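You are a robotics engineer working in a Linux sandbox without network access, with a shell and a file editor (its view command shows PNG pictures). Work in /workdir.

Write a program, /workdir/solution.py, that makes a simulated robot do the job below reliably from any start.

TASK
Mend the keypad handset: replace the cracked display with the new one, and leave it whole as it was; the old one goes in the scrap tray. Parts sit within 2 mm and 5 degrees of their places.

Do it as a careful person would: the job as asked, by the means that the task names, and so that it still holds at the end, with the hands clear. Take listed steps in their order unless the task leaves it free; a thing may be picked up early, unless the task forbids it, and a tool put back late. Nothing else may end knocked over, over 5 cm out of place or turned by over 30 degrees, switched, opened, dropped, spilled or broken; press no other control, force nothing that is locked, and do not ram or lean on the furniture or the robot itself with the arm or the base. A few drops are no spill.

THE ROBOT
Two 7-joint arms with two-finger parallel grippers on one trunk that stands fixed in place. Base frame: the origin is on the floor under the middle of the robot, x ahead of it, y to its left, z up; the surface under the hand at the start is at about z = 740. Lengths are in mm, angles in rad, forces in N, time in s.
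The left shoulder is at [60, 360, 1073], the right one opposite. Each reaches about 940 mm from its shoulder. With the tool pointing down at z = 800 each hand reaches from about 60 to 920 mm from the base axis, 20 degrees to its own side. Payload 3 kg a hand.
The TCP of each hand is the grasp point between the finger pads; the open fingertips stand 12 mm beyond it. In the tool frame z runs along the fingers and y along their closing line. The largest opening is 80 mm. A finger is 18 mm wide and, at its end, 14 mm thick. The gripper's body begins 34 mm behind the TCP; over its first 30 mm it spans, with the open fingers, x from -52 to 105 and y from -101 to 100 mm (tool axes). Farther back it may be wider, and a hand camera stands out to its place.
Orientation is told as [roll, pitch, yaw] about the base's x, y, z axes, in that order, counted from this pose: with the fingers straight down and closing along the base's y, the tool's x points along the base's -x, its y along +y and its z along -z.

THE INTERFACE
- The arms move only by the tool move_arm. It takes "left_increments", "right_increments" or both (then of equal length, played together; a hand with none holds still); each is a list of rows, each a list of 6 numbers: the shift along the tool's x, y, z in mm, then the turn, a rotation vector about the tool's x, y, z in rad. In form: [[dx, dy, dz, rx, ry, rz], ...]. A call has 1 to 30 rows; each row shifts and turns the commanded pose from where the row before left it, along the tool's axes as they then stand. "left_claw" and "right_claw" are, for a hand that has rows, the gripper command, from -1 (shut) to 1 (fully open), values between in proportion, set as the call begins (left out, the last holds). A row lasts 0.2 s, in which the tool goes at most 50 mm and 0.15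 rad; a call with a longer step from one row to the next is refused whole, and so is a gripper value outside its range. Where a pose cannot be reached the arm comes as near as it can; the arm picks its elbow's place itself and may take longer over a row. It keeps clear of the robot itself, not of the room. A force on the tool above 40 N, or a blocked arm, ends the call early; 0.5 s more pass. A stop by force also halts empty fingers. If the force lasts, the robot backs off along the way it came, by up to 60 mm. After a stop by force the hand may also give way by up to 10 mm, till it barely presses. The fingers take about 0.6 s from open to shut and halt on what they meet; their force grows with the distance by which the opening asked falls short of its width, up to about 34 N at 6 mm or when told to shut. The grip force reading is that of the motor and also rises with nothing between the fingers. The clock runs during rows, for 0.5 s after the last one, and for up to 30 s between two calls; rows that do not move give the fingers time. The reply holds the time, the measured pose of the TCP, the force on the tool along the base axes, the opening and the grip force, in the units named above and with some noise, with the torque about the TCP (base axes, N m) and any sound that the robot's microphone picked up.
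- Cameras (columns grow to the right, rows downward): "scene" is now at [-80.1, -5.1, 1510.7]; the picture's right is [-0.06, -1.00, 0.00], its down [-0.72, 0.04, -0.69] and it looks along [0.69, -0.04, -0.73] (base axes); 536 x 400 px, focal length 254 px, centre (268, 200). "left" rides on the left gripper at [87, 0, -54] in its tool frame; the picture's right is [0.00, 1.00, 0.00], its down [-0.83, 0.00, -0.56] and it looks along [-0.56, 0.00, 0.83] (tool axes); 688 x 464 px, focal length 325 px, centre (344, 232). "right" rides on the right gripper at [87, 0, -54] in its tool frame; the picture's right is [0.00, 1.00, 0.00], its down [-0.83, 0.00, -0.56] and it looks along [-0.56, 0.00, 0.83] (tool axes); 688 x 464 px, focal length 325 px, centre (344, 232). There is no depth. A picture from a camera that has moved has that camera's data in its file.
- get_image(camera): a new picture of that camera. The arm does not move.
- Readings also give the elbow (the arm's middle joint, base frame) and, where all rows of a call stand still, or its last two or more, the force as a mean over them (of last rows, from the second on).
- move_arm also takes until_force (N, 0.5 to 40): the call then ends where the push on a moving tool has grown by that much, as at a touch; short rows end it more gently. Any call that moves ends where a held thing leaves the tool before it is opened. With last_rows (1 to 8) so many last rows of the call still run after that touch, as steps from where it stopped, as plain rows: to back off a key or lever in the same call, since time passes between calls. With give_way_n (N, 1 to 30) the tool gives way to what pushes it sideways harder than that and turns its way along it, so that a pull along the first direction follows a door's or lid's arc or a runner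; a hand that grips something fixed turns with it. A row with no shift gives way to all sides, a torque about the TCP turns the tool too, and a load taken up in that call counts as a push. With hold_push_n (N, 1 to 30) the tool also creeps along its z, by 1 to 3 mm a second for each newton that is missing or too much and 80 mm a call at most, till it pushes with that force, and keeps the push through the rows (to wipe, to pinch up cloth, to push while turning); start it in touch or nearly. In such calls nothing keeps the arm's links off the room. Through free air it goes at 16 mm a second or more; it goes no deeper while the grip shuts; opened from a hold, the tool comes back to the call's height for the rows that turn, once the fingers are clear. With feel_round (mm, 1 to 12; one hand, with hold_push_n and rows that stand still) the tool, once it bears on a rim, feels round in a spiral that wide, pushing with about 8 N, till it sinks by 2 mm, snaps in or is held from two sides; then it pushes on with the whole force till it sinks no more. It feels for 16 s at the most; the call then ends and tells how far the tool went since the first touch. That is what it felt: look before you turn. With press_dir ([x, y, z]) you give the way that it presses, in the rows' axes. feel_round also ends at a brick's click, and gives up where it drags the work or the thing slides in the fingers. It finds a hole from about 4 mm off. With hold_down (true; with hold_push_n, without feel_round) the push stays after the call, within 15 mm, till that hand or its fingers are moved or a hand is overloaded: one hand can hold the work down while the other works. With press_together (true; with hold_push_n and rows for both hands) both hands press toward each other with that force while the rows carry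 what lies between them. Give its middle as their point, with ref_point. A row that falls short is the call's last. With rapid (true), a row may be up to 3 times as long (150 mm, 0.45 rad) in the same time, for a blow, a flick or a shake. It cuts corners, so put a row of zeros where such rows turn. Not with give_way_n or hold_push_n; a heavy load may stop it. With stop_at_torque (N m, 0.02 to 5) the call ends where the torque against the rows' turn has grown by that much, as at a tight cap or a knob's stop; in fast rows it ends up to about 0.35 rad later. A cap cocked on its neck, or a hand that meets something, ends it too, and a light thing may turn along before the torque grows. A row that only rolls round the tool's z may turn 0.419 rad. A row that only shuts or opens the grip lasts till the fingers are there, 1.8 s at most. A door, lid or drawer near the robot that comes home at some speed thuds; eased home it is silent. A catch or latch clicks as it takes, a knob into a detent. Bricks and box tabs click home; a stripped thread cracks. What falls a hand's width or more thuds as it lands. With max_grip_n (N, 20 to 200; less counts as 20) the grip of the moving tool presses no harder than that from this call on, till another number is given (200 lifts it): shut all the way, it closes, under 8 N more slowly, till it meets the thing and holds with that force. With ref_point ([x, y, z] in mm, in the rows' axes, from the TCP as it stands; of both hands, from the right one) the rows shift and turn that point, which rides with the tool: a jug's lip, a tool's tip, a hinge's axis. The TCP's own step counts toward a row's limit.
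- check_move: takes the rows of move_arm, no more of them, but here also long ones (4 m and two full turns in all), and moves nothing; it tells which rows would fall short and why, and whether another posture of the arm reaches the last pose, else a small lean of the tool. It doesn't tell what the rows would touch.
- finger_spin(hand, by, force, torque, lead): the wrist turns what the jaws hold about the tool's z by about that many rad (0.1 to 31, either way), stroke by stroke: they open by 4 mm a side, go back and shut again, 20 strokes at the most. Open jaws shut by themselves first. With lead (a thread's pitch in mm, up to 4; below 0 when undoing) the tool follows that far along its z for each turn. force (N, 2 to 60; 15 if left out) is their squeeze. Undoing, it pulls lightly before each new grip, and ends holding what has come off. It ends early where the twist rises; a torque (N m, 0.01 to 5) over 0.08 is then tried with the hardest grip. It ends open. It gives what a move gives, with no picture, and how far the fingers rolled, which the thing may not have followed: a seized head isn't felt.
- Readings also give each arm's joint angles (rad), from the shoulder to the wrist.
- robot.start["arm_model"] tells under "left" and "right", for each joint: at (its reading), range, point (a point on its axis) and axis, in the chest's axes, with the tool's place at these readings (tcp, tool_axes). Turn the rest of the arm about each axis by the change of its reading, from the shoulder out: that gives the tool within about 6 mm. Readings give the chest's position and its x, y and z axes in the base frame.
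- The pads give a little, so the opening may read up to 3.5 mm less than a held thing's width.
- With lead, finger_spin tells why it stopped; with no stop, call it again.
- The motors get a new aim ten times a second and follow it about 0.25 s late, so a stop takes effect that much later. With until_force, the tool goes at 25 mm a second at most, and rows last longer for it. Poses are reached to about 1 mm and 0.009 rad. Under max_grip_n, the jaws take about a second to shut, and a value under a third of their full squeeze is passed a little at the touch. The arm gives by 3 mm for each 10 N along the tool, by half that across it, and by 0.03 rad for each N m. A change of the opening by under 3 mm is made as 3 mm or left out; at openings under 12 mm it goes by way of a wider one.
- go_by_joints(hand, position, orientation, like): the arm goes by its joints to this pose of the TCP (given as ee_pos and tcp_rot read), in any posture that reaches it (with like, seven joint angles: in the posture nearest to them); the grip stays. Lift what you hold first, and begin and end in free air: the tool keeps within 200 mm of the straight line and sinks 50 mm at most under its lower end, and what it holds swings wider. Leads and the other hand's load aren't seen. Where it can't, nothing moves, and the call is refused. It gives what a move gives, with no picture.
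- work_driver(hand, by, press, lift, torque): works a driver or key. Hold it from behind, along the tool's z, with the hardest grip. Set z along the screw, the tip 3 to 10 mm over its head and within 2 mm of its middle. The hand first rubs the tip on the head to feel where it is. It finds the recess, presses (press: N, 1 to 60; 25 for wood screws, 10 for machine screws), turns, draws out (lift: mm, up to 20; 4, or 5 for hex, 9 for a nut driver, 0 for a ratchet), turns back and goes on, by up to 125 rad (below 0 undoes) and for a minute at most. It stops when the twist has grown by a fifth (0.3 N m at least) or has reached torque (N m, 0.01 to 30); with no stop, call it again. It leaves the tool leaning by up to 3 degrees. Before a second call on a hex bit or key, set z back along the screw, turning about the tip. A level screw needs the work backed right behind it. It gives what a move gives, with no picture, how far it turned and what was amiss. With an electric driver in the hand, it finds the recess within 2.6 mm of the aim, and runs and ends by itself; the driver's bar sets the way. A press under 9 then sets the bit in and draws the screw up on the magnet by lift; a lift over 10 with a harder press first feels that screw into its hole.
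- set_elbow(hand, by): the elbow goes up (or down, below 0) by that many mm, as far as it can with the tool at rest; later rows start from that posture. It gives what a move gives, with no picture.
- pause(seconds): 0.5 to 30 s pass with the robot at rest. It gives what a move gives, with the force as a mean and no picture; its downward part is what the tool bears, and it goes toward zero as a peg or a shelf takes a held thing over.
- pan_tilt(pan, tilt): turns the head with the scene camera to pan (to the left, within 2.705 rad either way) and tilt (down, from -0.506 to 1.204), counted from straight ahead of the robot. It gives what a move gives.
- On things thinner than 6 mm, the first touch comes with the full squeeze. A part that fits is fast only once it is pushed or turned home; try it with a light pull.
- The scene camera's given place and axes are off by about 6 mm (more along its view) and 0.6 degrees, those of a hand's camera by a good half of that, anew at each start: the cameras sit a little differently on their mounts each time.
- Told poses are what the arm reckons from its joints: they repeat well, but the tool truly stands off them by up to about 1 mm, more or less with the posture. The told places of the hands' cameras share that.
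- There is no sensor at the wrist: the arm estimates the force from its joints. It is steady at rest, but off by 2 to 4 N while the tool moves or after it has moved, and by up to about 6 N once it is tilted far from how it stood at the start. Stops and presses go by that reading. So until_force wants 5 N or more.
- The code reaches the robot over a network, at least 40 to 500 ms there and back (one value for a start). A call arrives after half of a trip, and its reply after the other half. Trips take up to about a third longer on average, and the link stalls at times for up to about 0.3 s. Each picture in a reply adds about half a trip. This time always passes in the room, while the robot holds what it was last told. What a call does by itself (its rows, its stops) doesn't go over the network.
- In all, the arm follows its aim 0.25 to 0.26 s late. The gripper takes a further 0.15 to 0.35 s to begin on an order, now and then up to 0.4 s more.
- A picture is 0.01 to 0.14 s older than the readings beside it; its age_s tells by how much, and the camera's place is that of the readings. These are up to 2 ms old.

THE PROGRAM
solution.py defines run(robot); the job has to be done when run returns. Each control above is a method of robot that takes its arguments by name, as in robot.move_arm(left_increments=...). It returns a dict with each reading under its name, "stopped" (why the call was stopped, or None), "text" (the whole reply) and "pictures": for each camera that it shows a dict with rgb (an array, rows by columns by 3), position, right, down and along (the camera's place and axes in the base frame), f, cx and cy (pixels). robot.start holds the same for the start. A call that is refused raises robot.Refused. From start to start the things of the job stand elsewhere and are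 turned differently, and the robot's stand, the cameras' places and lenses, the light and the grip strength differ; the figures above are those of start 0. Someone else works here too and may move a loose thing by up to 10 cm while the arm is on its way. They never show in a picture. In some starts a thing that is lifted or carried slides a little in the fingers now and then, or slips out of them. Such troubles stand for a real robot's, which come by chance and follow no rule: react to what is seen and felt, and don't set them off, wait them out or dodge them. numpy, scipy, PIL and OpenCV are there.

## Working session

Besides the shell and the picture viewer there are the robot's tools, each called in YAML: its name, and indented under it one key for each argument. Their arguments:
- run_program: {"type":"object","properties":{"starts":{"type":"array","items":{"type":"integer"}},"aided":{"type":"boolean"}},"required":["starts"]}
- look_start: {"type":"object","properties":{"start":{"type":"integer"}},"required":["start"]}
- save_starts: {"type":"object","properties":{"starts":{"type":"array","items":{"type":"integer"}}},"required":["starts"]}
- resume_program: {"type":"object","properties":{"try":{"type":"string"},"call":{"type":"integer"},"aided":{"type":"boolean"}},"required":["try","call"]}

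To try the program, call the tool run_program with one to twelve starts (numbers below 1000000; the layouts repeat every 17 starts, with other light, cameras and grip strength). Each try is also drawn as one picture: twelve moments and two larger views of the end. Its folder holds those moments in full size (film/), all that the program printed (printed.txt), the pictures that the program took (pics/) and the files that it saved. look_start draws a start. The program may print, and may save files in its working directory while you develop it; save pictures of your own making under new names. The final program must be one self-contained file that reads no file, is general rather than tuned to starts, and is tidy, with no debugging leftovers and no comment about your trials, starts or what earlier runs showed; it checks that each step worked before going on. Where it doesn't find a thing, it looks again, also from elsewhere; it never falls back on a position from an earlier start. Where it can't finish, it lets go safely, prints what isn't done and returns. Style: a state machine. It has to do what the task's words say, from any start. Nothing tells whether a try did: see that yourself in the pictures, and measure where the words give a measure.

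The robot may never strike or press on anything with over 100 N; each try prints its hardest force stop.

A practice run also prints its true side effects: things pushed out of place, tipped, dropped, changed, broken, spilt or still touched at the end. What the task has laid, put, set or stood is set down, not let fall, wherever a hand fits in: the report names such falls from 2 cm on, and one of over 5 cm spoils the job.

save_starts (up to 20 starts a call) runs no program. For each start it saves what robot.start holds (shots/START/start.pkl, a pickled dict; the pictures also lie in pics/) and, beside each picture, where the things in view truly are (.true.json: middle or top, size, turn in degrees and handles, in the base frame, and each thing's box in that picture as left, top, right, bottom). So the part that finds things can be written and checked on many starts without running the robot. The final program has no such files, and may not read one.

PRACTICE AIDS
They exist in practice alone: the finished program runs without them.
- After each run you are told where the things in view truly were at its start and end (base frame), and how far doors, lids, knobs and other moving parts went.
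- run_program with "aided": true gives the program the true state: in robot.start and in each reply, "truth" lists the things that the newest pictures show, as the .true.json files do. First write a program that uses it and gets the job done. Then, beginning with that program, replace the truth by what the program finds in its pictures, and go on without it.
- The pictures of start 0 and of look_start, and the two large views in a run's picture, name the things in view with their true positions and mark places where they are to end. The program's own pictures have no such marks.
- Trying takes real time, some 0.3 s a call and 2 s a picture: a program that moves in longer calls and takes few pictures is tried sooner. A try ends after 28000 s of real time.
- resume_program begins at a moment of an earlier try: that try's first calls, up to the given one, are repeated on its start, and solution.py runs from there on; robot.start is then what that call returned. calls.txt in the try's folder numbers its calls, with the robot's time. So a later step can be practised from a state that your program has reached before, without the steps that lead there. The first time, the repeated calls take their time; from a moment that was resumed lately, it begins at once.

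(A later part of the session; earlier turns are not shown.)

View /workdir/pics/m.png

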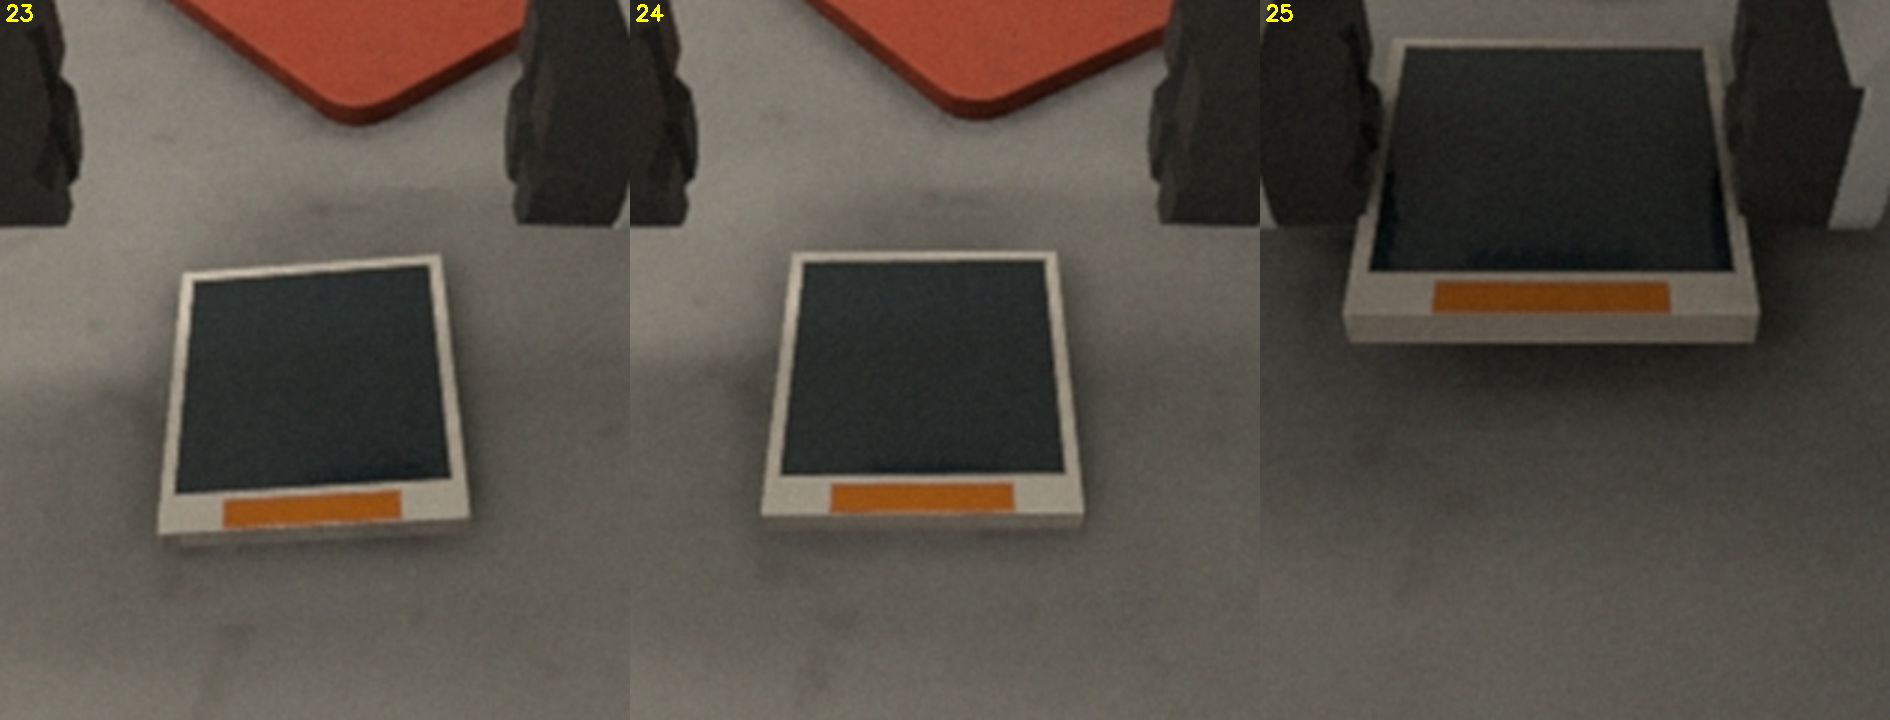

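```bash
cd /workdir; wc -l src/*.py; cat mk.sh; cat src/p0_head.py src/p1_geom.py src/p2_models.py
```

```text
   15 src/p0_head.py
   61 src/p1_geom.py
  113 src/p2_models.py
  221 src/p3_vision.py
  151 src/p4_hand.py
  238 src/p5_bench.py
  549 src/p6_job.py
 1348 total
#!/bin/sh
cd /workdir
if [ "$1" = final ]; then cat src/p*.py > solution.py; else cat src/p*.py dev/wrap.py > solution.py; fi
python -m py_compile solution.py
"""Replace the cracked display of a keypad handset that is clamped in a fixture.

The parts are found by fitting edge models to the pictures of the hand cameras.
A state machine takes off cover, keypad and frame, scraps the old display, and
builds the handset up again round the new one.  Lengths are in mm.
"""
import copy
import itertools
import math
from dataclasses import dataclass

import cv2
import numpy as np
from scipy.spatial.transform import Rotation

# ------------------------------------------------------------------ geometry

UP = np.array([0.0, 0.0, 1.0])
FINGERS_DOWN = np.diag([-1.0, 1.0, -1.0])


def frame(point=(0, 0, 0), axes=None):
    """A pose as a 4 x 4 matrix."""
    pose = np.eye(4)
    pose[:3, 3] = point
    if axes is not None:
        pose[:3, :3] = axes
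    return pose


def turn(vector):
    return Rotation.from_rotvec(vector).as_matrix()


def turn_between(start, end):
    """The rotation vector, in base axes, that takes one pose's axes to another's."""
    return Rotation.from_matrix(end[:3, :3] @ start[:3, :3].T).as_rotvec()


def level(point, yaw=0.0):
    return frame(point, turn(UP * yaw))


def carry(pose, points):
    return np.asarray(points, float) @ pose[:3, :3].T + pose[:3, 3]


def nudged(pose, shift=(0, 0, 0), spin=(0, 0, 0)):
    """The pose shifted, and turned about its own origin, along the base axes."""
    return frame(pose[:3, 3] + shift, turn(spin) @ pose[:3, :3])


def raised(pose, height):
    return nudged(pose, UP * height)


def yaw_of(pose):
    return math.atan2(-pose[0, 1], pose[1, 1])


def tilt_of(pose):
    return math.acos(min(1.0, abs(pose[2, 2])))


def wrap(angle):
    return (angle + math.pi) % math.tau - math.pi


def norm(vector):
    return float(np.linalg.norm(vector))


def lattice(*axes):
    return np.stack(np.meshgrid(*axes, indexing='ij'), -1).reshape(-1, len(axes)).astype(float)


# --------------------------------------------------------------- edge models
# A thing's own axes: x toward the handset's display end, y to its left, z up,
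# with the origin in the middle of its underside.

LIGHT, DARK, BLUE, GREEN, RED, ORANGE = range(6)
CHANNELS = np.array([[1 / 3, 1 / 3, 1 / 3], [-1 / 3, -1 / 3, -1 / 3], [-0.5, -0.5, 1.0],
                     [-0.8, 1.0, -0.2], [1.0, -1.0, 0.0], [0.6, 0.4, -1.0]], np.float32)
STEP, EITHER, LINE = range(3)


def edge(start, end, z, channel, kind=STEP, wall=0.0, pitch=2.5):
    """Samples of an edge; a STEP has more of the channel on its left.

    Where the wall under the edge faces the camera, the edge shows at its foot.
    """
    start, end = np.array(start, float), np.array(end, float)
    length = norm(end - start)
    count = max(1, round(length / pitch))
    dx, dy = (end - start) / length
    return [(*(start + (end - start) * (i + 0.5) / count), z, dy, -dx, 0, wall, channel, kind)
            for i in range(count)]


def outline(x0, x1, y0, y1, z, channel, kind=STEP, wall=0.0, corner=1.0, hole=False, pitch=2.5):
    """The four sides of a rectangle, short of its corners."""
    sides = [((x0 + corner, y0), (x1 - corner, y0)), ((x1, y0 + corner), (x1, y1 - corner)),
             ((x1 - corner, y1), (x0 + corner, y1)), ((x0, y1 - corner), (x0, y0 + corner))]
    return [sample for side in sides
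            for sample in edge(*(side[::-1] if hole else side), z, channel, kind, wall, pitch)]


def disc(x, y, radius, z, channel, count):
    angles = np.arange(count) * math.tau / count
    return [(x + radius * c, y + radius * s, z, c, s, 0, 0, channel, STEP)
            for c, s in zip(np.cos(angles), np.sin(angles))]


class Model:
    """A thing's size, its edges, and one mark (place and channel) to look for first."""

    def __init__(self, size, samples, mark=(0, 0, 0), mark_channel=DARK, mark_radius=2.0, grain=1.0):
        table = np.array(samples, np.float32)
        self.size = np.array(size, float)
        self.points, self.normals, self.walls = table[:, :3], table[:, 3:6], table[:, 6]
        self.channels, self.kinds = table[:, 7].astype(int), table[:, 8].astype(int)
        self.mark, self.mark_channel, self.mark_radius = np.array(mark, float), mark_channel, mark_radius
        self.grain = grain
        self.corners = lattice((-0.5, 0.5), (-0.5, 0.5), (0, 1)) * self.size


COVER = Model(
    (112, 48, 8),
    outline(-56, 56, -24, 24, 7.5, BLUE, wall=7.4, corner=9)
    + outline(-47.7, -4.3, -19.7, 19.7, 8, BLUE, wall=1.4, corner=2, hole=True)
    + outline(4.9, 44.8, -16.9, 16.9, 8, BLUE, corner=2, hole=True)
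    + edge((50, -5), (50, 5), 8, DARK, LINE, pitch=1.5),
    mark=(0, 0, 8), mark_channel=BLUE, mark_radius=4.5)

KEYPAD = Model(
    (46, 42, 4),
    outline(9.35, 20.7, 6.75, 18.75, 3.95, GREEN, pitch=1.5)
    + outline(9.35, 20.7, -18.75, -6.75, 3.95, RED, pitch=1.5)
    + edge((8.85, -5), (8.85, 5), 3.95, LIGHT, pitch=1.2)
    + edge((-20, -18.75), (9, -18.75), 3.95, LIGHT, EITHER, wall=2)
    + edge((9, 18.75), (-20, 18.75), 3.95, LIGHT, EITHER, wall=2)
    + edge((-20.85, 18), (-20.85, -18), 3.95, LIGHT, EITHER, wall=2)
    + [s for y in (-6.35, 6.35) for s in edge((-20, y), (9, y), 3.95, DARK, LINE, pitch=2)]
    + [s for x in (-13.7, -6.1, 1.5) for s in edge((x, -18), (x, 18), 3.95, DARK, LINE)],
    mark=(15, -12.75, 4), mark_channel=RED, mark_radius=5.0)

FRAME = Model(
    (104, 44, 5),
    outline(-47.2, -5, -19.1, 19.1, 5, LIGHT)
    + [s for x in np.linspace(-43.12, -10.04, 5) for y in (-12.55, 0, 12.55) for s in disc(x, y, 2.35, 5, DARK, 6)]
    + outline(-52, 52, -22, 22, 5, LIGHT, EITHER, wall=5.1, corner=5, pitch=3.5)
    + outline(3.95, 43.95, -17, 17, 5, LIGHT, EITHER, wall=0.3, corner=2, hole=True),
    mark=(-26.6, 0, 5), mark_channel=DARK, mark_radius=2.3)

DISPLAY = Model(
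    (46, 38, 4),
    outline(-17.3, 21.3, -17.4, 17.4, 4, DARK, pitch=2)
    + outline(-22.7, -18.7, -10.9, 10.9, 4.15, ORANGE, corner=0.6, pitch=1.0)
    + outline(-23, 23, -19.05, 19.05, 4, LIGHT, wall=3.9),
    mark=(-20.7, 0, 4), mark_channel=ORANGE, mark_radius=2.2)

FIXTURE_EDGES = (
    edge((-62, -30.8), (62, -30.8), 21.3, DARK, wall=12.65, pitch=3)
    + edge((62, 30.8), (-62, 30.8), 21.3, DARK, wall=12.65, pitch=3)
    + edge((-63.9, 29), (-63.9, 12), 21.3, DARK, wall=12.65, pitch=1.5)
    + edge((-63.9, -12), (-63.9, -29), 21.3, DARK, wall=12.65, pitch=1.5)
    + [s for x in (-71, 71) for y in (-43, 43) for s in disc(x, y, 1.52, 9.6, DARK, 12)]
    + outline(-79, 79, -51.2, 51.2, 8.2, LIGHT, EITHER, wall=8.5, corner=8, pitch=6))
FIXTURE = Model((160, 102, 22), FIXTURE_EDGES)
BARE_FIXTURE = Model((160, 102, 22), FIXTURE_EDGES + outline(-54.3, 54.3, -22.35, 22.35, 29, GREEN, corner=9))

TRAY = Model(
    (100, 130, 26), outline(-50, 50, -65, 65, 26, ORANGE, wall=26, corner=10, pitch=4),
    mark=(0, 0, 4), mark_channel=ORANGE, mark_radius=45, grain=3.0)

BOARD = Model(
    (100, 90, 4), outline(-50, 50, -45, 45, 4, RED, wall=4, corner=10, pitch=4),
    mark=(0, 0, 4), mark_channel=RED, mark_radius=45, grain=3.0)


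# The edges of the two open finger pads, in axes whose z points toward the camera.
PAD_AXES = frame(axes=np.array([[0, 0, -1], [0, -1, 0], [-1, 0, 0]]))
PADS = Model(
    (1, 1, 1),
    edge((8, 48.75), (-4.5, 48.75), 9.9, DARK, pitch=1) + edge((-4.5, -48.75), (8, -48.75), 9.9, DARK, pitch=1)
    + [s for y in (42.7, -47.7) for s in edge((9.1, y), (9.1, y + 5), 9.9, DARK, pitch=0.6)]
    + [s for y in (47.7, -42.7) for s in edge((-5.45, y), (-5.45, y - 5), -8.1, DARK, pitch=0.6)])
```

```bash
cd /workdir; cat src/p3_vision.py
```

```text
# -------------------------------------------------------------------- vision

@dataclass
class Fit:
    pose: np.ndarray
    match: float    # share of the edges in sight that were found in their places
    sight: float    # share of all edges that are in sight
    merit: float    # a finer measure of both, to choose between fits

    @property
    def good(self):
        return self.match > 0.55 and self.sight > 0.45


def best_of(fits):
    return max(fits, key=lambda fit: fit.merit)


def told_camera(picture):
    axes = np.array([picture['right'], picture['down'], picture['along']], float).T
    return frame(picture['position'], Rotation.from_matrix(axes).as_matrix())


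class View:
    """A picture with its camera's pose, split into colour channels."""

    def __init__(self, picture, camera):
        rgb = np.asarray(picture['rgb'], np.float32) / 255
        pixels = rgb[::4, ::4].reshape(-1, 3)
        mean = pixels.mean(1)
        grey = pixels[(np.ptp(pixels, axis=1) < 0.35 * mean) & (mean > 0.15) & (mean < 0.9)]
        if len(grey):
            rgb = rgb / np.median(grey / grey.mean(1, keepdims=True), axis=0).astype(np.float32)
        self.planes = np.ascontiguousarray((rgb @ CHANNELS.T).transpose(2, 0, 1))
        self.height, self.width = rgb.shape[:2]
        self.focal = float(picture['f'])
        self.middle = np.array([picture['cx'] - 0.5, picture['cy'] - 0.5], np.float32)
        self.camera = camera
        self.hidden = np.zeros(rgb.shape[:2], np.uint8)
        self.blurs = {}

    def blurred(self, sigma):
        sigma = max(0.5, round(sigma * 2) / 2)
        if sigma not in self.blurs:
            self.blurs[sigma] = np.array([cv2.GaussianBlur(p, (0, 0), sigma) for p in self.planes])
        return self.blurs[sigma]

    def pixel(self, local):
        return local[..., :2] / np.maximum(local[..., 2:], 1) * self.focal + self.middle

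    def project(self, points):
        return self.pixel(carry(np.linalg.inv(self.camera), points))

    def onto(self, pixels, z):
        """Where the rays through these pixels meet the level plane at height z."""
        flat = (np.asarray(pixels, float) - self.middle) / self.focal
        rays = np.concatenate([flat, np.ones_like(flat[..., :1])], -1) @ self.camera[:3, :3].T
        return self.camera[:3, 3] + rays * (z - self.camera[2, 3]) / np.minimum(rays[..., 2:], -1e-3)

    def scale_at(self, point):
        """Pixels to the millimetre."""
        return self.focal / max(30.0, (point - self.camera[:3, 3]) @ self.camera[:3, 2])

    def behind(self, corners):
        """The same view, less what the convex body with these corners covers."""
        other = copy.copy(self)
        hull = cv2.convexHull(np.clip(self.project(corners), -4000, 4000).astype(np.int32))
        other.hidden = cv2.fillConvexPoly(self.hidden.copy(), hull, 1)
        return other

    def index(self, pixels):
        """Flat indices of the pixels, and whether they are in sight."""
        x, y = (pixels[..., 0] + 0.5).astype(np.int32), (pixels[..., 1] + 0.5).astype(np.int32)
        inside = (x > 2) & (x < self.width - 3) & (y > 2) & (y < self.height - 3)
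        flat = np.where(inside, y * self.width + x, 0)
        return flat, inside & (self.hidden.ravel()[flat] == 0)

    def sample(self, channels, pixels):
        """Smooth values at an array of pixels; each row has its own channel."""
        rows = np.clip(pixels[..., 1], 0, self.height - 1) + np.reshape(channels, (-1, 1)) * self.height
        return cv2.remap(self.blurred(0.5).reshape(-1, self.width), pixels[..., 0].astype(np.float32),
                         rows.astype(np.float32), cv2.INTER_CUBIC, borderMode=cv2.BORDER_REPLICATE)

    def scores(self, model, poses, reach):
        """For each pose, how well the two sides of the model's edges differ as they should."""
        use = np.flatnonzero(model.kinds != LINE)
        points, normals, walls = model.points[use], model.normals[use], model.walls[use]
        planes = self.blurred(0.45 * reach * self.scale_at(poses[0, :3, 3])).ravel()
        offsets = model.channels[use] * self.height * self.width
        either = model.kinds[use] == EITHER
        result = []
        for first in range(0, len(poses), 2000):
            local = (np.linalg.inv(self.camera) @ poses[first:first + 2000]).astype(np.float32)
            axes = local[:, :3, :3].transpose(0, 2, 1)
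            at, out = points @ axes + local[:, None, :3, 3], normals @ axes
            at -= ((np.einsum('ijk,ijk->ij', at, out) < 0) * walls)[..., None] * axes[:, None, 2]
            inner, inner_seen = self.index(self.pixel(at - reach * out))
            outer, outer_seen = self.index(self.pixel(at + reach * out))
            step = planes[inner + offsets] - planes[outer + offsets]
            step = np.where(either, 0.6 * np.abs(step), step)
            result.append((step / (np.abs(step) + 0.08) * (inner_seen & outer_seen)).mean(1))
        return np.concatenate(result)

    def measure(self, model, pose, reach):
        """Look across each edge sample: its point, normal in the picture, offset and weight."""
        points, normals = carry(pose, model.points), model.normals @ pose[:3, :3].T
        facing = np.einsum('ij,ij->i', self.camera[:3, 3] - points, normals) > 0
        points = points - np.outer(facing * model.walls, pose[:3, 2])
        pixels = self.project(points)
        along = self.project(points + 0.1 * np.cross(pose[:3, 2], normals)) - pixels
        along /= np.linalg.norm(along, axis=1, keepdims=True) + 1e-9
        across = along[:, ::-1] * [1, -1]
        across *= np.sign(np.einsum('ij,ij->i', across, self.project(points + 0.1 * normals) - pixels))[:, None]
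        steps = np.arange(-reach - 2.5, reach + 2.6, 0.5)
        line = pixels[:, None] + steps[:, None] * across[:, None]
        profile = sum(self.sample(model.channels, line + a * along[:, None]) for a in (-0.8, 0, 0.8)) / 3
        slope = profile[:, 2:-6] - profile[:, 6:-2]
        ridge = profile[:, 4:-4] - np.maximum(profile[:, :-8], profile[:, 8:]) / 2 \
            - (profile[:, :-8] + profile[:, 8:]) / 4
        kinds = model.kinds[:, None]
        response = np.where(kinds == STEP, slope, np.where(kinds == EITHER, np.abs(slope), ridge))
        before, here, after, steps = response[:, :-2], response[:, 1:-1], response[:, 2:], steps[5:-5]
        peaks = np.where((here >= before) & (here > after), np.maximum(here, 0), 0)
        best = np.argmax(np.sqrt(peaks) * np.exp(-0.5 * (steps / reach) ** 2), axis=1)
        before, here, after, peak = (v[np.arange(len(best)), best] for v in (before, here, after, peaks))
        offset = steps[best] + 0.25 * np.clip((before - after) / np.minimum(before + after - 2 * here, -1e-6), -1, 1)
        seen = self.index(pixels)[1]
        return points, across, offset, np.clip((peak - 0.015) / 0.05, 0, 1) * seen, seen

    def refine(self, model, pose, prior, spread, reaches=(4, 3, 2, 2, 1.5)):
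        """Least squares on the edges, held to a prior pose within its spread (3 shifts, 3 turns)."""
        stiffness = np.diag(1 / np.square(spread))
        for reach in reaches:
            points, across, offset, weight, seen = self.measure(model, pose, reach)
            local = carry(np.linalg.inv(self.camera), points)
            slope = np.column_stack([across, -np.einsum('ij,ij->i', across, local[:, :2]) / local[:, 2]])
            slope = (slope * self.focal / local[:, 2:]) @ self.camera[:3, :3].T
            rows = np.hstack([slope, np.cross(points - pose[:3, 3], slope)])
            pull = np.concatenate([prior[:3, 3] - pose[:3, 3], turn_between(pose, prior)])
            change = np.zeros(6)
            for width in (0.7 * reach, 0.4 * reach, 0.3 * reach):
                trust = 4 * weight / (1 + ((offset - rows @ change) / width) ** 2) ** 2
                change = np.linalg.solve(rows.T * trust @ rows + stiffness, rows.T * trust @ offset + stiffness @ pull)
            pose = nudged(pose, change[:3], change[3:])
        miss, weight = np.abs(offset - rows @ change), np.minimum(1, 2 * weight) / max(1, seen.sum())
        return Fit(pose, weight @ (miss < 0.9), seen.mean(), weight @ np.exp(-(miss / 0.7) ** 2) * seen.mean() ** 0.5)

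    def track(self, model, guess, spread):
        """Fit the model near a guess: a narrowing random search, least squares, and hops out of a poor fit."""
        random = np.random.default_rng(0)
        spread = np.array(spread, float)
        centre, scatter = np.zeros((1, 6)), spread
        for reach, count in ((2.2, 2000), (1.6, 1000), (1.1, 700), (0.8, 500)):
            trials = centre[random.integers(len(centre), size=count)] + random.normal(size=(count, 6)) * scatter
            trials[:len(centre)] = centre
            poses = np.tile(guess, (count, 1, 1))
            poses[:, :3, :3] = turn(trials[:, 3:]) @ guess[:3, :3]
            poses[:, :3, 3] += trials[:, :3]
            score = self.scores(model, poses, reach * model.grain) - 0.002 * np.square(trials / spread).sum(1)
            order = np.argsort(-score)
            centre = trials[order[:12]]
            scatter = np.minimum(0.55 * scatter, np.array([1, 1, 1, 0.05, 0.05, 0.04]) * reach * 0.6)
        fit = best_of([self.refine(model, poses[order[0]], guess, spread),
                       self.refine(model, guess, guess, spread, (2, 2, 1.5))])
        for _ in range(3 if fit.match > 0.45 else 0):
            hops = random.normal(size=(10, 6)) * np.minimum(spread, (0.8, 0.8, 0.8, 0.03, 0.05, 0.02))
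            fit = best_of([fit] + [self.refine(model, nudged(fit.pose, hop[:3], hop[3:]), guess, spread, (4, 2, 1.5))
                                   for hop in hops])
        return fit

    def marks(self, model, centre, radius):
        """Places near the centre that look like the model's mark."""
        z = centre[2] + model.mark[2]
        sigma = 0.55 * model.mark_radius * self.scale_at(centre)
        plane = self.planes[model.mark_channel]
        blobs = cv2.GaussianBlur(plane, (0, 0), sigma) - cv2.GaussianBlur(plane, (0, 0), 2 * sigma)
        strength = np.where(self.hidden, 0, blobs)
        pixels = np.argwhere(strength > 0.006)[:, ::-1]
        places = self.onto(pixels, z)
        near = np.linalg.norm(places[:, :2] - centre[:2], axis=1) < radius + norm(model.mark[:2])
        pixels, places = pixels[near], places[near]
        order = np.argsort(-strength[pixels[:, 1], pixels[:, 0]])
        first = np.unique(np.round(places[order, :2] / (3 * model.grain)), axis=0, return_index=True)[1]
        return places[order[np.sort(first)[:400]]]

    def search(self, model, centre, radius, spread):
        """Fits of the model in any heading within the radius of the centre, best first."""
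        places = self.marks(model, np.asarray(centre, float), radius)
        if not len(places):
            return []
        headings = turn(np.outer(np.arange(60) * math.tau / 60, UP))
        poses = np.tile(np.eye(4), (len(places), 60, 1, 1))
        poses[..., :3, :3] = headings
        poses[..., :3, 3] = places[:, None] - headings @ model.mark
        poses = poses.reshape(-1, 4, 4)
        score = self.scores(model, poses, 2.2 * model.grain)
        ends = poses[:, :2, 3] + poses[:, :2, 0] * 30
        fits = []
        for _ in range(6):
            best = np.argmax(score)
            fits.append(self.track(model, poses[best], spread))
            score[np.linalg.norm(poses[:, :2, 3] - poses[best, :2, 3], axis=1)
                  + np.linalg.norm(ends - ends[best], axis=1) < 12 * model.grain] = -1
        return sorted((fit for fit in fits if fit.good), key=lambda fit: -fit.merit)

    def colour_share(self, model, pose):
        """How much of what is in sight of a tray's or board's floor has that thing's colour."""
        spots = lattice(np.linspace(-0.33, 0.33, 7), np.linspace(-0.33, 0.33, 7), [0]) * model.size + model.mark
        flat, seen = self.index(self.project(carry(pose, spots)))
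        colours = self.planes.reshape(len(CHANNELS), -1)[:, flat[seen]]
        own = colours[model.mark_channel]
        return np.sum((own > 0.1) & (own >= colours[BLUE:].max(0))) / max(8, seen.sum())

    def shows_cracks(self, pose):
        """Whether the glass of the display at this pose has bright lines in it."""
        pixels = self.project(carry(pose, lattice(np.arange(-13, 17, 0.5), np.arange(-13, 13, 0.5), [4])))
        glass = self.sample(LIGHT, pixels.reshape(60, -1, 2))
        lines = cv2.morphologyEx(cv2.GaussianBlur(glass, (0, 0), 1), cv2.MORPH_TOPHAT, np.ones((9, 9)))
        return bool(np.percentile(lines, 93) > 0.035)
```

```bash
cd /workdir; cat src/p4_hand.py src/p5_bench.py
```

```text
# --------------------------------------------------------------------- hands
# A hand's pose has its origin at the TCP, z up along the fingers and y along their closing line.

TIP = 12.0                  # the fingertips stand this far beyond the TCP
FULL_OPENING = 80.0
TOUCH_FORCE = 5.0
STRETCH_EASY, STRETCH_MOST = 690.0, 712.0       # from shoulder to wrist
WRIST_TURN_MOST = 1.9
PALM = np.vstack([lattice(np.linspace(-52, 52, 5), np.linspace(-100, 100, 11), [34]),
                  lattice((-105, -80), (-40, -20, 0, 20, 40), [34])])
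FINGER = np.vstack([lattice((-8, -4, 0, 4, 8), (2, 7, 12), [-TIP]),
                    lattice((-9, 0, 9), (0, 7, 14), (-9, -3, 4)),
                    lattice((-10, 10), [24], [14]), lattice((-11, 11), [35], [24])])


def hand_points(opening):
    """Points on the outside of a hand."""
    finger = FINGER + [0, opening / 2, 0]
    return np.vstack([finger, finger * [1, -1, 1], PALM])


class Hand:
    """One arm with its gripper and camera."""

    def __init__(self, robot, side):
        self.robot, self.side, self.reading = robot, side, robot.start
        sign = 1 if side == 'left' else -1
        self.shoulder = np.array([60.0, sign * 360.0, 1073.0])
        self.home = level((380, sign * 450, 1050))
        self.aim = self.pose
        self.told_mount = np.linalg.inv(self.pose) @ told_camera(robot.start['pictures'][side])
        self.mount = self.told_mount
        self.heard_snap = False

    @property
    def pose(self):
        return frame(self.reading[self.side + '_ee_pos'],
                     Rotation.from_euler('xyz', self.reading[self.side + '_tcp_rot']).as_matrix())

    @property
    def gap(self):
        return self.reading[self.side + '_finger_gap']

    @property
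    def force(self):
        return np.array(self.reading[self.side + '_contact_force'], float)

    def stretch(self, pose):
        """How far the arm has to stretch for this pose; infinite where the wrist cannot turn so far."""
        way = pose[:3, 3] - self.shoulder
        if abs(wrap(yaw_of(pose) - math.atan2(way[1], way[0]))) > WRIST_TURN_MOST or norm(way[:2]) < 280:
            return math.inf
        x, y, z = carry(np.linalg.inv(pose), self.shoulder)
        return math.hypot(math.hypot(x, y) - 88, z - 207)

    def call(self, rows, **options):
        """Play rows; tell whether they ran to their end."""
        self.reading = self.robot.move_arm(**{self.side + '_increments': rows}, **options)
        self.heard_snap |= any(line.startswith('heard') and 'snap' in line for line in self.reading['text'].splitlines())
        if self.reading['stopped']:
            self.aim = self.pose
        return not self.reading['stopped']

    def move(self, goal, step=40.0, rest=0, loaded=False, **options):
        """Go straight to a pose, by so many mm a row; tell whether nothing stopped the move."""
        shift = goal[:3, 3] - self.aim[:3, 3]
        spin = self.aim[:3, :3].T @ turn_between(self.aim, goal)
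        count = max(1, math.ceil(norm(shift) / step), math.ceil(norm(spin) / min(0.13, 0.02 + step / 250)))
        rows = [np.concatenate([FINGERS_DOWN @ (self.aim[:3, :3] @ turn(spin * i / count)).T @ shift,
                                FINGERS_DOWN @ spin]) / count for i in range(count)] + [np.zeros(6)] * rest
        for first in range(0, len(rows), 30):
            if not self.call([row.tolist() for row in rows[first:first + 30]], **options):
                return False
        self.aim = goal
        if not loaded:
            self.follow_readings()
        return True

    def follow_readings(self):
        """Take into the aim what the readings show beyond the arm's finest step, so that no error builds up."""
        shift, spin = (self.pose - self.aim)[:3, 3], turn_between(self.aim, self.pose)
        self.aim = nudged(self.aim, shift - np.clip(shift, -0.45, 0.45), spin - np.clip(spin, -0.004, 0.004))

    def settle(self, goal, step=8.0, within=(0.4, 0.4, 0.7)):
        """Move, then trim the aim until the readings are as near to the goal as the arm can get."""
        target = goal
        for _ in range(5):
            if not self.move(target, step, rest=1):
                return False
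            error = (goal - self.pose)[:3, 3]
            if np.all(np.abs(error) <= within):
                break
            target = frame(self.aim[:3, 3] + np.where(np.abs(error) > within, 0.8 * error, 0), goal[:3, :3])
        return True

    def touch(self, shift):
        """Move slowly until something is touched; tell whether that happened."""
        return not self.move(nudged(self.aim, shift), step=1.0, until_force=TOUCH_FORCE)

    def rub(self):
        """Bear down lightly and go once round a small square, so that a part on an edge drops in."""
        corners = [(0, 0, 2), (1, 0, 2), (1, 1, 2), (-1, 1, 2), (-1, -1, 2), (1, -1, 2), (1, 0, 2), (0, 0, 2)]
        way = np.repeat(np.array([(0, 0, 0)] + corners) * (1.2, 1.2, 1), 3, axis=0)[2:]
        if self.call([[*step, 0, 0, 0] for step in np.diff(way, axis=0).tolist()]):
            self.aim = self.aim @ frame(UP * -2)

    def claw(self, opening):
        return {} if opening is None else {self.side + '_claw': float(min(1, 2 * opening / FULL_OPENING - 1))}

    def set_opening(self, opening):
        self.call([[0.0] * 6] * 5, **self.claw(opening))

    def travel(self, goal, height, opening=None):
        """Go to a pose with empty fingers, no lower than the given height on the way."""
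        claw = self.claw(opening)
        if norm((goal - self.aim)[:2, 3]) > 12 or norm(turn_between(self.aim, goal)) > 0.2:
            if self.aim[2, 3] < height - 2:
                self.move(raised(self.aim, height - self.aim[2, 3]), 20)
            if goal[2, 3] < height - 2:
                self.move(raised(goal, height - goal[2, 3]), **claw)
        return self.move(goal, 40 if goal[2, 3] > height - 2 else 15, rest=2, **claw)

    def picture(self):
        return self.robot.get_image(camera=self.side)['pictures'][self.side]

    def calibrate(self, picture):
        """Find the camera's true place on the hand from where it sees the open pads."""
        fit = View(picture, self.told_mount).track(PADS, PAD_AXES, (3.5, 3.5, 3.5, 0.003, 0.003, 0.003))
        if fit.match > 0.8:
            self.mount = PAD_AXES @ np.linalg.inv(fit.pose) @ self.told_mount
        return fit.match > 0.8

    def view_of(self, picture):
        """The picture as a view, with the fingers left out."""
        pose = told_camera(picture) @ np.linalg.inv(self.told_mount)
        view = View(picture, pose @ self.mount)
        half = self.gap / 2
        for sign in (1, -1):
            pad = lattice((-9, 9), sign * np.array([half, half + 15]), (-10, 6))
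            link = lattice((-11, 11), sign * np.array([half + 12, half + 70]), [36])
            view = view.behind(carry(pose, pad)).behind(carry(pose, np.vstack([pad[np.abs(pad[:, 1]) > half + 1], link])))
        return view

    def look(self):
        return self.view_of(self.picture())

    def pose_in(self, view):
        """The hand's pose at the moment of the view."""
        return view.camera @ np.linalg.inv(self.mount)


# ----------------------------------------------------------------- the bench

TABLE_Z = 740.0
TRAY_FLOOR = 4.0
PEDESTAL_TOP = 14.0
AT_REST = (2.5, 2.5, 1.5, 0.02, 0.02, 0.04)         # spreads of a pose: shifts, then turns
TUMBLED = (4.0, 4.0, 7.0, 0.2, 0.2, 0.08)
IN_HAND = (3.0, 1.0, 2.0, 0.04, 0.08, 0.03)
IN_PLAY = (0.01, 0.8, 0.01, 0.0002, 0.0002, 0.02)
FLAT = (6.0, 6.0, 2.0, 0.01, 0.01, 0.06)

# Solid blocks, as the middle of the underside and the size.
FIXTURE_BLOCKS = [((0, 0, 0), (158, 103, 8.4)), ((0, 0, 0), (128, 62, 22)), ((0, 0, 0), (112, 48, 29)),
                  ((0, 0, 0), (126, 30, 26)), ((-75, 0, 0), (24, 17, 24)),
                  ((-42, 0, 0), (14, 61, 26)), ((42, 0, 0), (14, 61, 26))]
TRAY_BLOCKS = [((0, 0, 0), (100, 130, TRAY_FLOOR)), ((48, 0, 0), (5, 130, 26)), ((-48, 0, 0), (5, 130, 26)),
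               ((0, 63, 0), (100, 5, 26)), ((0, -63, 0), (100, 5, 26))]
BOARD_BLOCKS = [((0, 0, 0), (100, 90, 4.5)), ((0, 0, 0), (34, 26, PEDESTAL_TOP - 1))]


@dataclass(eq=False)
class Thing:
    name: str
    model: Model
    blocks: list = None
    pose: np.ndarray = None

    def solids(self):
        blocks = self.blocks or [((0, 0, 0), self.model.size)]
        return [(self.pose @ frame(point), np.array(size, float)) for point, size in blocks]


@dataclass(eq=False)
class Part(Thing):
    seat: tuple = None          # its place in the fixture's axes
    width: float = 0.0          # between the pads
    tips: float = 1.0           # the fingertips stay this far above its underside
    lead_in: float = 3.0        # it meets its guides within this height of the seat
    play: float = 1.3           # how far its corners can lie to one side in its seat
    press_at: float = None      # where a part that snaps in is pressed, along the handset
    cracked: bool = None


def overlap(points, solids):
    """How deep the deepest of the points lies in any of the solids."""
    deepest = -math.inf
    for pose, size in solids:
        local = (points - pose[:3, 3]) @ pose[:3, :3] - UP * size[2] / 2
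        deepest = max(deepest, (size / 2 - np.abs(local)).min(1).max())
    return deepest


def gaps(places, thing):
    """The distance over the table from each place to the thing's outline."""
    local = (np.asarray(places)[..., :2] - thing.pose[:2, 3]) @ level((0, 0, 0), yaw_of(thing.pose))[:2, :2]
    return np.linalg.norm(np.maximum(np.abs(local) - thing.model.size[:2] / 2, 0), axis=-1)


def between(start, end):
    return np.linspace(np.asarray(start)[:2], np.asarray(end)[:2], 25)


class Bench:
    """What lies where on the table, as last seen."""

    def __init__(self):
        self.fixture = Thing('fixture', FIXTURE, FIXTURE_BLOCKS)
        self.tray = Thing('scrap tray', TRAY, TRAY_BLOCKS)
        self.board = Thing('parts board', BOARD, BOARD_BLOCKS)
        self.cover = Part('front cover', COVER, seat=(0, 0, 29), width=48, tips=1.6, lead_in=10.5, play=2.2,
                          press_at=6.5)
        self.keypad = Part('keypad', KEYPAD, seat=(-26, 0, 34), width=38, tips=1.7, lead_in=2.5, play=1.5)
        self.frame = Part('display frame', FRAME, seat=(0, 0, 29), width=44, tips=1.3, lead_in=5.5, play=2.0,
                          press_at=0.0)
        self.old = Part('cracked display', DISPLAY, seat=(24, 0, 29), width=38, cracked=True)
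        self.new = Part('new display', DISPLAY, seat=(24, 0, 29), width=38, cracked=False)
        self.parts = [self.cover, self.keypad, self.frame, self.old, self.new]
        self.stack = [self.new, self.frame, self.keypad, self.cover]
        self.frame_offset = np.eye(4)       # where the frame lies within its play

    def others(self, part):
        return [thing for thing in [self.fixture, self.tray, self.board] + self.parts
                if thing is not part and thing.pose is not None]

    def solids(self, part):
        """All that is in the way of a hand that goes for this part, the table too."""
        table = (frame((600, 0, self.fixture.pose[2, 3] - 50)), np.array([2000.0, 2000.0, 50.0]))
        return [table] + [solid for thing in self.others(part) for solid in thing.solids()]

    def seat(self, part):
        """A part's place in the handset; keypad and cover take theirs from the frame."""
        offset = self.frame_offset if part in (self.keypad, self.cover) else np.eye(4)
        return self.fixture.pose @ offset @ frame(part.seat)

    def seat_error(self, part):
        """How far the part's corners lie to the side of their places, and its middle and highest corner above."""
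        corners = part.model.corners[::2]
        off = carry(np.linalg.inv(self.seat(part)) @ part.pose, corners) - corners
        return np.abs(off[:, :2]).max(), off[:, 2].mean(), off[:, 2].max()

    def at_seat(self, part):
        return part.pose is not None and norm((part.pose - self.seat(part))[:3, 3]) < 6

    def is_home(self, part):
        """Whether the part was seen all the way down in its seat."""
        aside, above, highest = self.seat_error(part)
        return aside < part.play and above < 0.7 and highest < 1.4

    def on_fixture(self, part):
        return gaps(carry(part.pose, part.model.corners), self.fixture).min() < 5

    def in_tray(self, part):
        corners = carry(np.linalg.inv(self.tray.pose) @ part.pose, part.model.corners)
        return bool(np.all(np.abs(corners[:, :2]) < (49, 64)) and corners[:, 2].mean() < 22)

    def tray_place(self):
        heading = (yaw_of(self.tray.pose) + math.pi / 2) % math.pi - math.pi / 2
        return level(self.tray.pose[:3, 3] + UP * TRAY_FLOOR, heading if abs(heading) < 1 else 0.0)

    def carry_height(self, part, start, end):
        """The height at which a part's underside clears all that lies on its way."""
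        reach = norm(part.model.size[:2]) / 2 + 25
        tops = [carry(pose, lattice((-0.5, 0.5), (-0.5, 0.5), [1]) * size)[:, 2].max()
                for thing in self.others(part) if gaps(between(start, end), thing).min() < reach
                for pose, size in thing.solids()]
        return max([self.fixture.pose[2, 3] + 26] + tops) + 6

    def free_place(self, part, hands, onward=None):
        """A clear place on the table that all these hands reach, on a clear way from the part and onward."""
        home = self.fixture.pose[:3, 3]
        loose = [thing for thing in self.others(part) if norm((thing.pose[:3, 3] - home)[:2]) > 60]
        lanes = [between(home, thing.pose[:3, 3]) for thing in loose]
        half = part.model.size[:2] / 2
        room = lattice(np.linspace(-1, 1, 7), np.linspace(-1, 1, 7)) * (half + [0, 22])
        best, least = None, math.inf
        for place in home + lattice(np.arange(-270, 21, 15), np.arange(-300, 301, 15), [0]):
            if max(hand.stretch(level(place + UP * 13)) for hand in hands) > STRETCH_EASY:
                continue
            ways = [between(place, end[:3, 3]) for end in (part.pose, onward) if end is not None]
            cost = sum(norm(way[-1] - way[0]) for way in ways)
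            if cost > least:
                continue
            clearance = min(gaps(place[:2] + room, thing).min() - (25 if thing in (self.fixture, self.tray) else 5)
                            for thing in self.others(part))
            if clearance < 5:
                continue
            cost += 4 * max(0, 30 - clearance)
            cost += sum(3 * max(0, half[1] + 15 - gaps(way[:-4], thing).min()) for way in ways for thing in loose)
            cost += sum(3 * max(0, 45 - np.linalg.norm(lane[:, None] - place[:2] - room, axis=2).min())
                        for lane in lanes)
            if cost < least:
                best, least = level(place), cost
        return best


# --------------------------------------------------------------------- grips

@dataclass
class Grip:
    hand: Hand
    pose: np.ndarray
    width: float
    opening: float
    cost: float


def strain(hand, pose):
    """The cost of an arm's posture; infinite where the pose is out of reach."""
    stretch = hand.stretch(pose)
    return math.inf if stretch > STRETCH_MOST else max(0.0, stretch - STRETCH_EASY) / 5 + abs(yaw_of(pose))


def grip_choices(part):
    """Hand poses round the part, each with its cost, the width held and the opening."""
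    length = part.model.size[0]
    shifts = (0, -10, 10, -22, 22, -34, 34) if length > 60 else (0, -6, 6, -12, 12)
    for quarter in (0, 2) if length > 60 else (0, 2, 1, 3):
        side = part.pose @ level((0, 0, 0), quarter * math.pi / 2)
        width = length if quarter % 2 else part.width
        roll, pitch, yaw = Rotation.from_matrix(side[:3, :3]).as_euler('xyz')
        leans = {pitch: 0.0, 0.0: 0.2 + 6 * abs(pitch), -0.09: 2.0, -0.16: 3.5, -0.23: 5.0, 0.16: 4.0}
        for shift, lean, share, higher, spare in itertools.product(
                shifts, leans, (1, 0.6, 0.2), (0, 0.8, 1.6), (12, 7, 4)):
            cost = (leans[lean] + abs(shift) / 6 + (1 - share) * (1 + 20 * abs(roll)) + 2.5 * higher
                    + (12 - spare) / 3 + (0, 7, 4, 7)[quarter] + 8 * max(0, abs(lean) - 0.25))
            yield cost, (side, shift, (share * roll, lean, yaw), part.tips + higher), width, width + spare


def plan_grip(bench, part, hands, goal, busy, clearance=0.3):
    """The cheapest clear grip; one that also serves to put the part at its goal is preferred."""
    solids = bench.solids(part)
    far_side = bench.fixture.pose[0, 3] + 105
    best = None
    for cost, (side, shift, angles, tips), width, opening in sorted(grip_choices(part), key=lambda c: c[0]):
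        if best and cost >= best.cost:
            break
        axes = Rotation.from_euler('xyz', angles).as_matrix()
        pose = frame(carry(side, (shift, 0, tips)) + axes @ UP * TIP, axes)
        points = carry(pose, hand_points(opening))
        if overlap(points, solids) > -clearance:
            continue
        cost += max(0.0, points[:, 0].max() - far_side) / 25
        there = None if goal is None else goal @ np.linalg.inv(part.pose) @ pose
        for hand in hands:
            total = cost + strain(hand, pose) + (0.0 if hand is busy else 0.7)
            if there is not None:
                total += min(15.0, strain(hand, there) if suits(bench, part, there, goal, width) else math.inf)
            if total < (best.cost if best else math.inf):
                best = Grip(hand, pose, width, opening, total)
    return best


def suits(bench, part, pose, goal, width):
    """Whether a hand at this pose can lay the part at the goal without touching anything itself."""
    held = np.linalg.inv(goal) @ pose
    square = abs(yaw_of(held)) < 0.2 and abs(held[0, 3]) < 0.22 * part.model.size[0] or part is bench.old
    return square and tilt_of(pose) < 0.3 and overlap(carry(pose, hand_points(width + 6)), bench.solids(part)) < 0.5


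def plan_drag(bench, part, hands):
    """The hand, its pose on top of the part, and the shift that draws the part farthest into the open."""
    tips = carry(part.pose, (part.press_at or 0, 0, part.model.size[2]))
    outline_points = carry(part.pose, lattice(np.linspace(-0.5, 0.5, 9), np.linspace(-0.5, 0.5, 5), [0]) * part.model.size)
    solids = bench.solids(part)
    best, most = None, -math.inf
    for angle in np.arange(24) * math.tau / 24:
        shift = 45 * np.array([math.cos(angle), math.sin(angle), 0])
        room = sum(min(30, *(gaps(outline_points + share * shift, thing).min() for thing in bench.others(part)))
                   - 3 * max(0, overlap(outline_points + share * shift + UP, solids[1:])) for share in (0.1, 0.3, 0.6, 1))
        for hand, heading in itertools.product(hands, (0, -0.6, 0.6, -1.3, 1.3)):
            pose = level(tips + UP * TIP, heading)
            worth = (room - 5 * math.cos(angle) - strain(hand, pose) - strain(hand, nudged(pose, shift))
                     - 20 * max(0, overlap(carry(raised(pose, 1), hand_points(0)), solids)))
            if worth > most:
                best, most = (hand, pose, shift), worth
    return best
```

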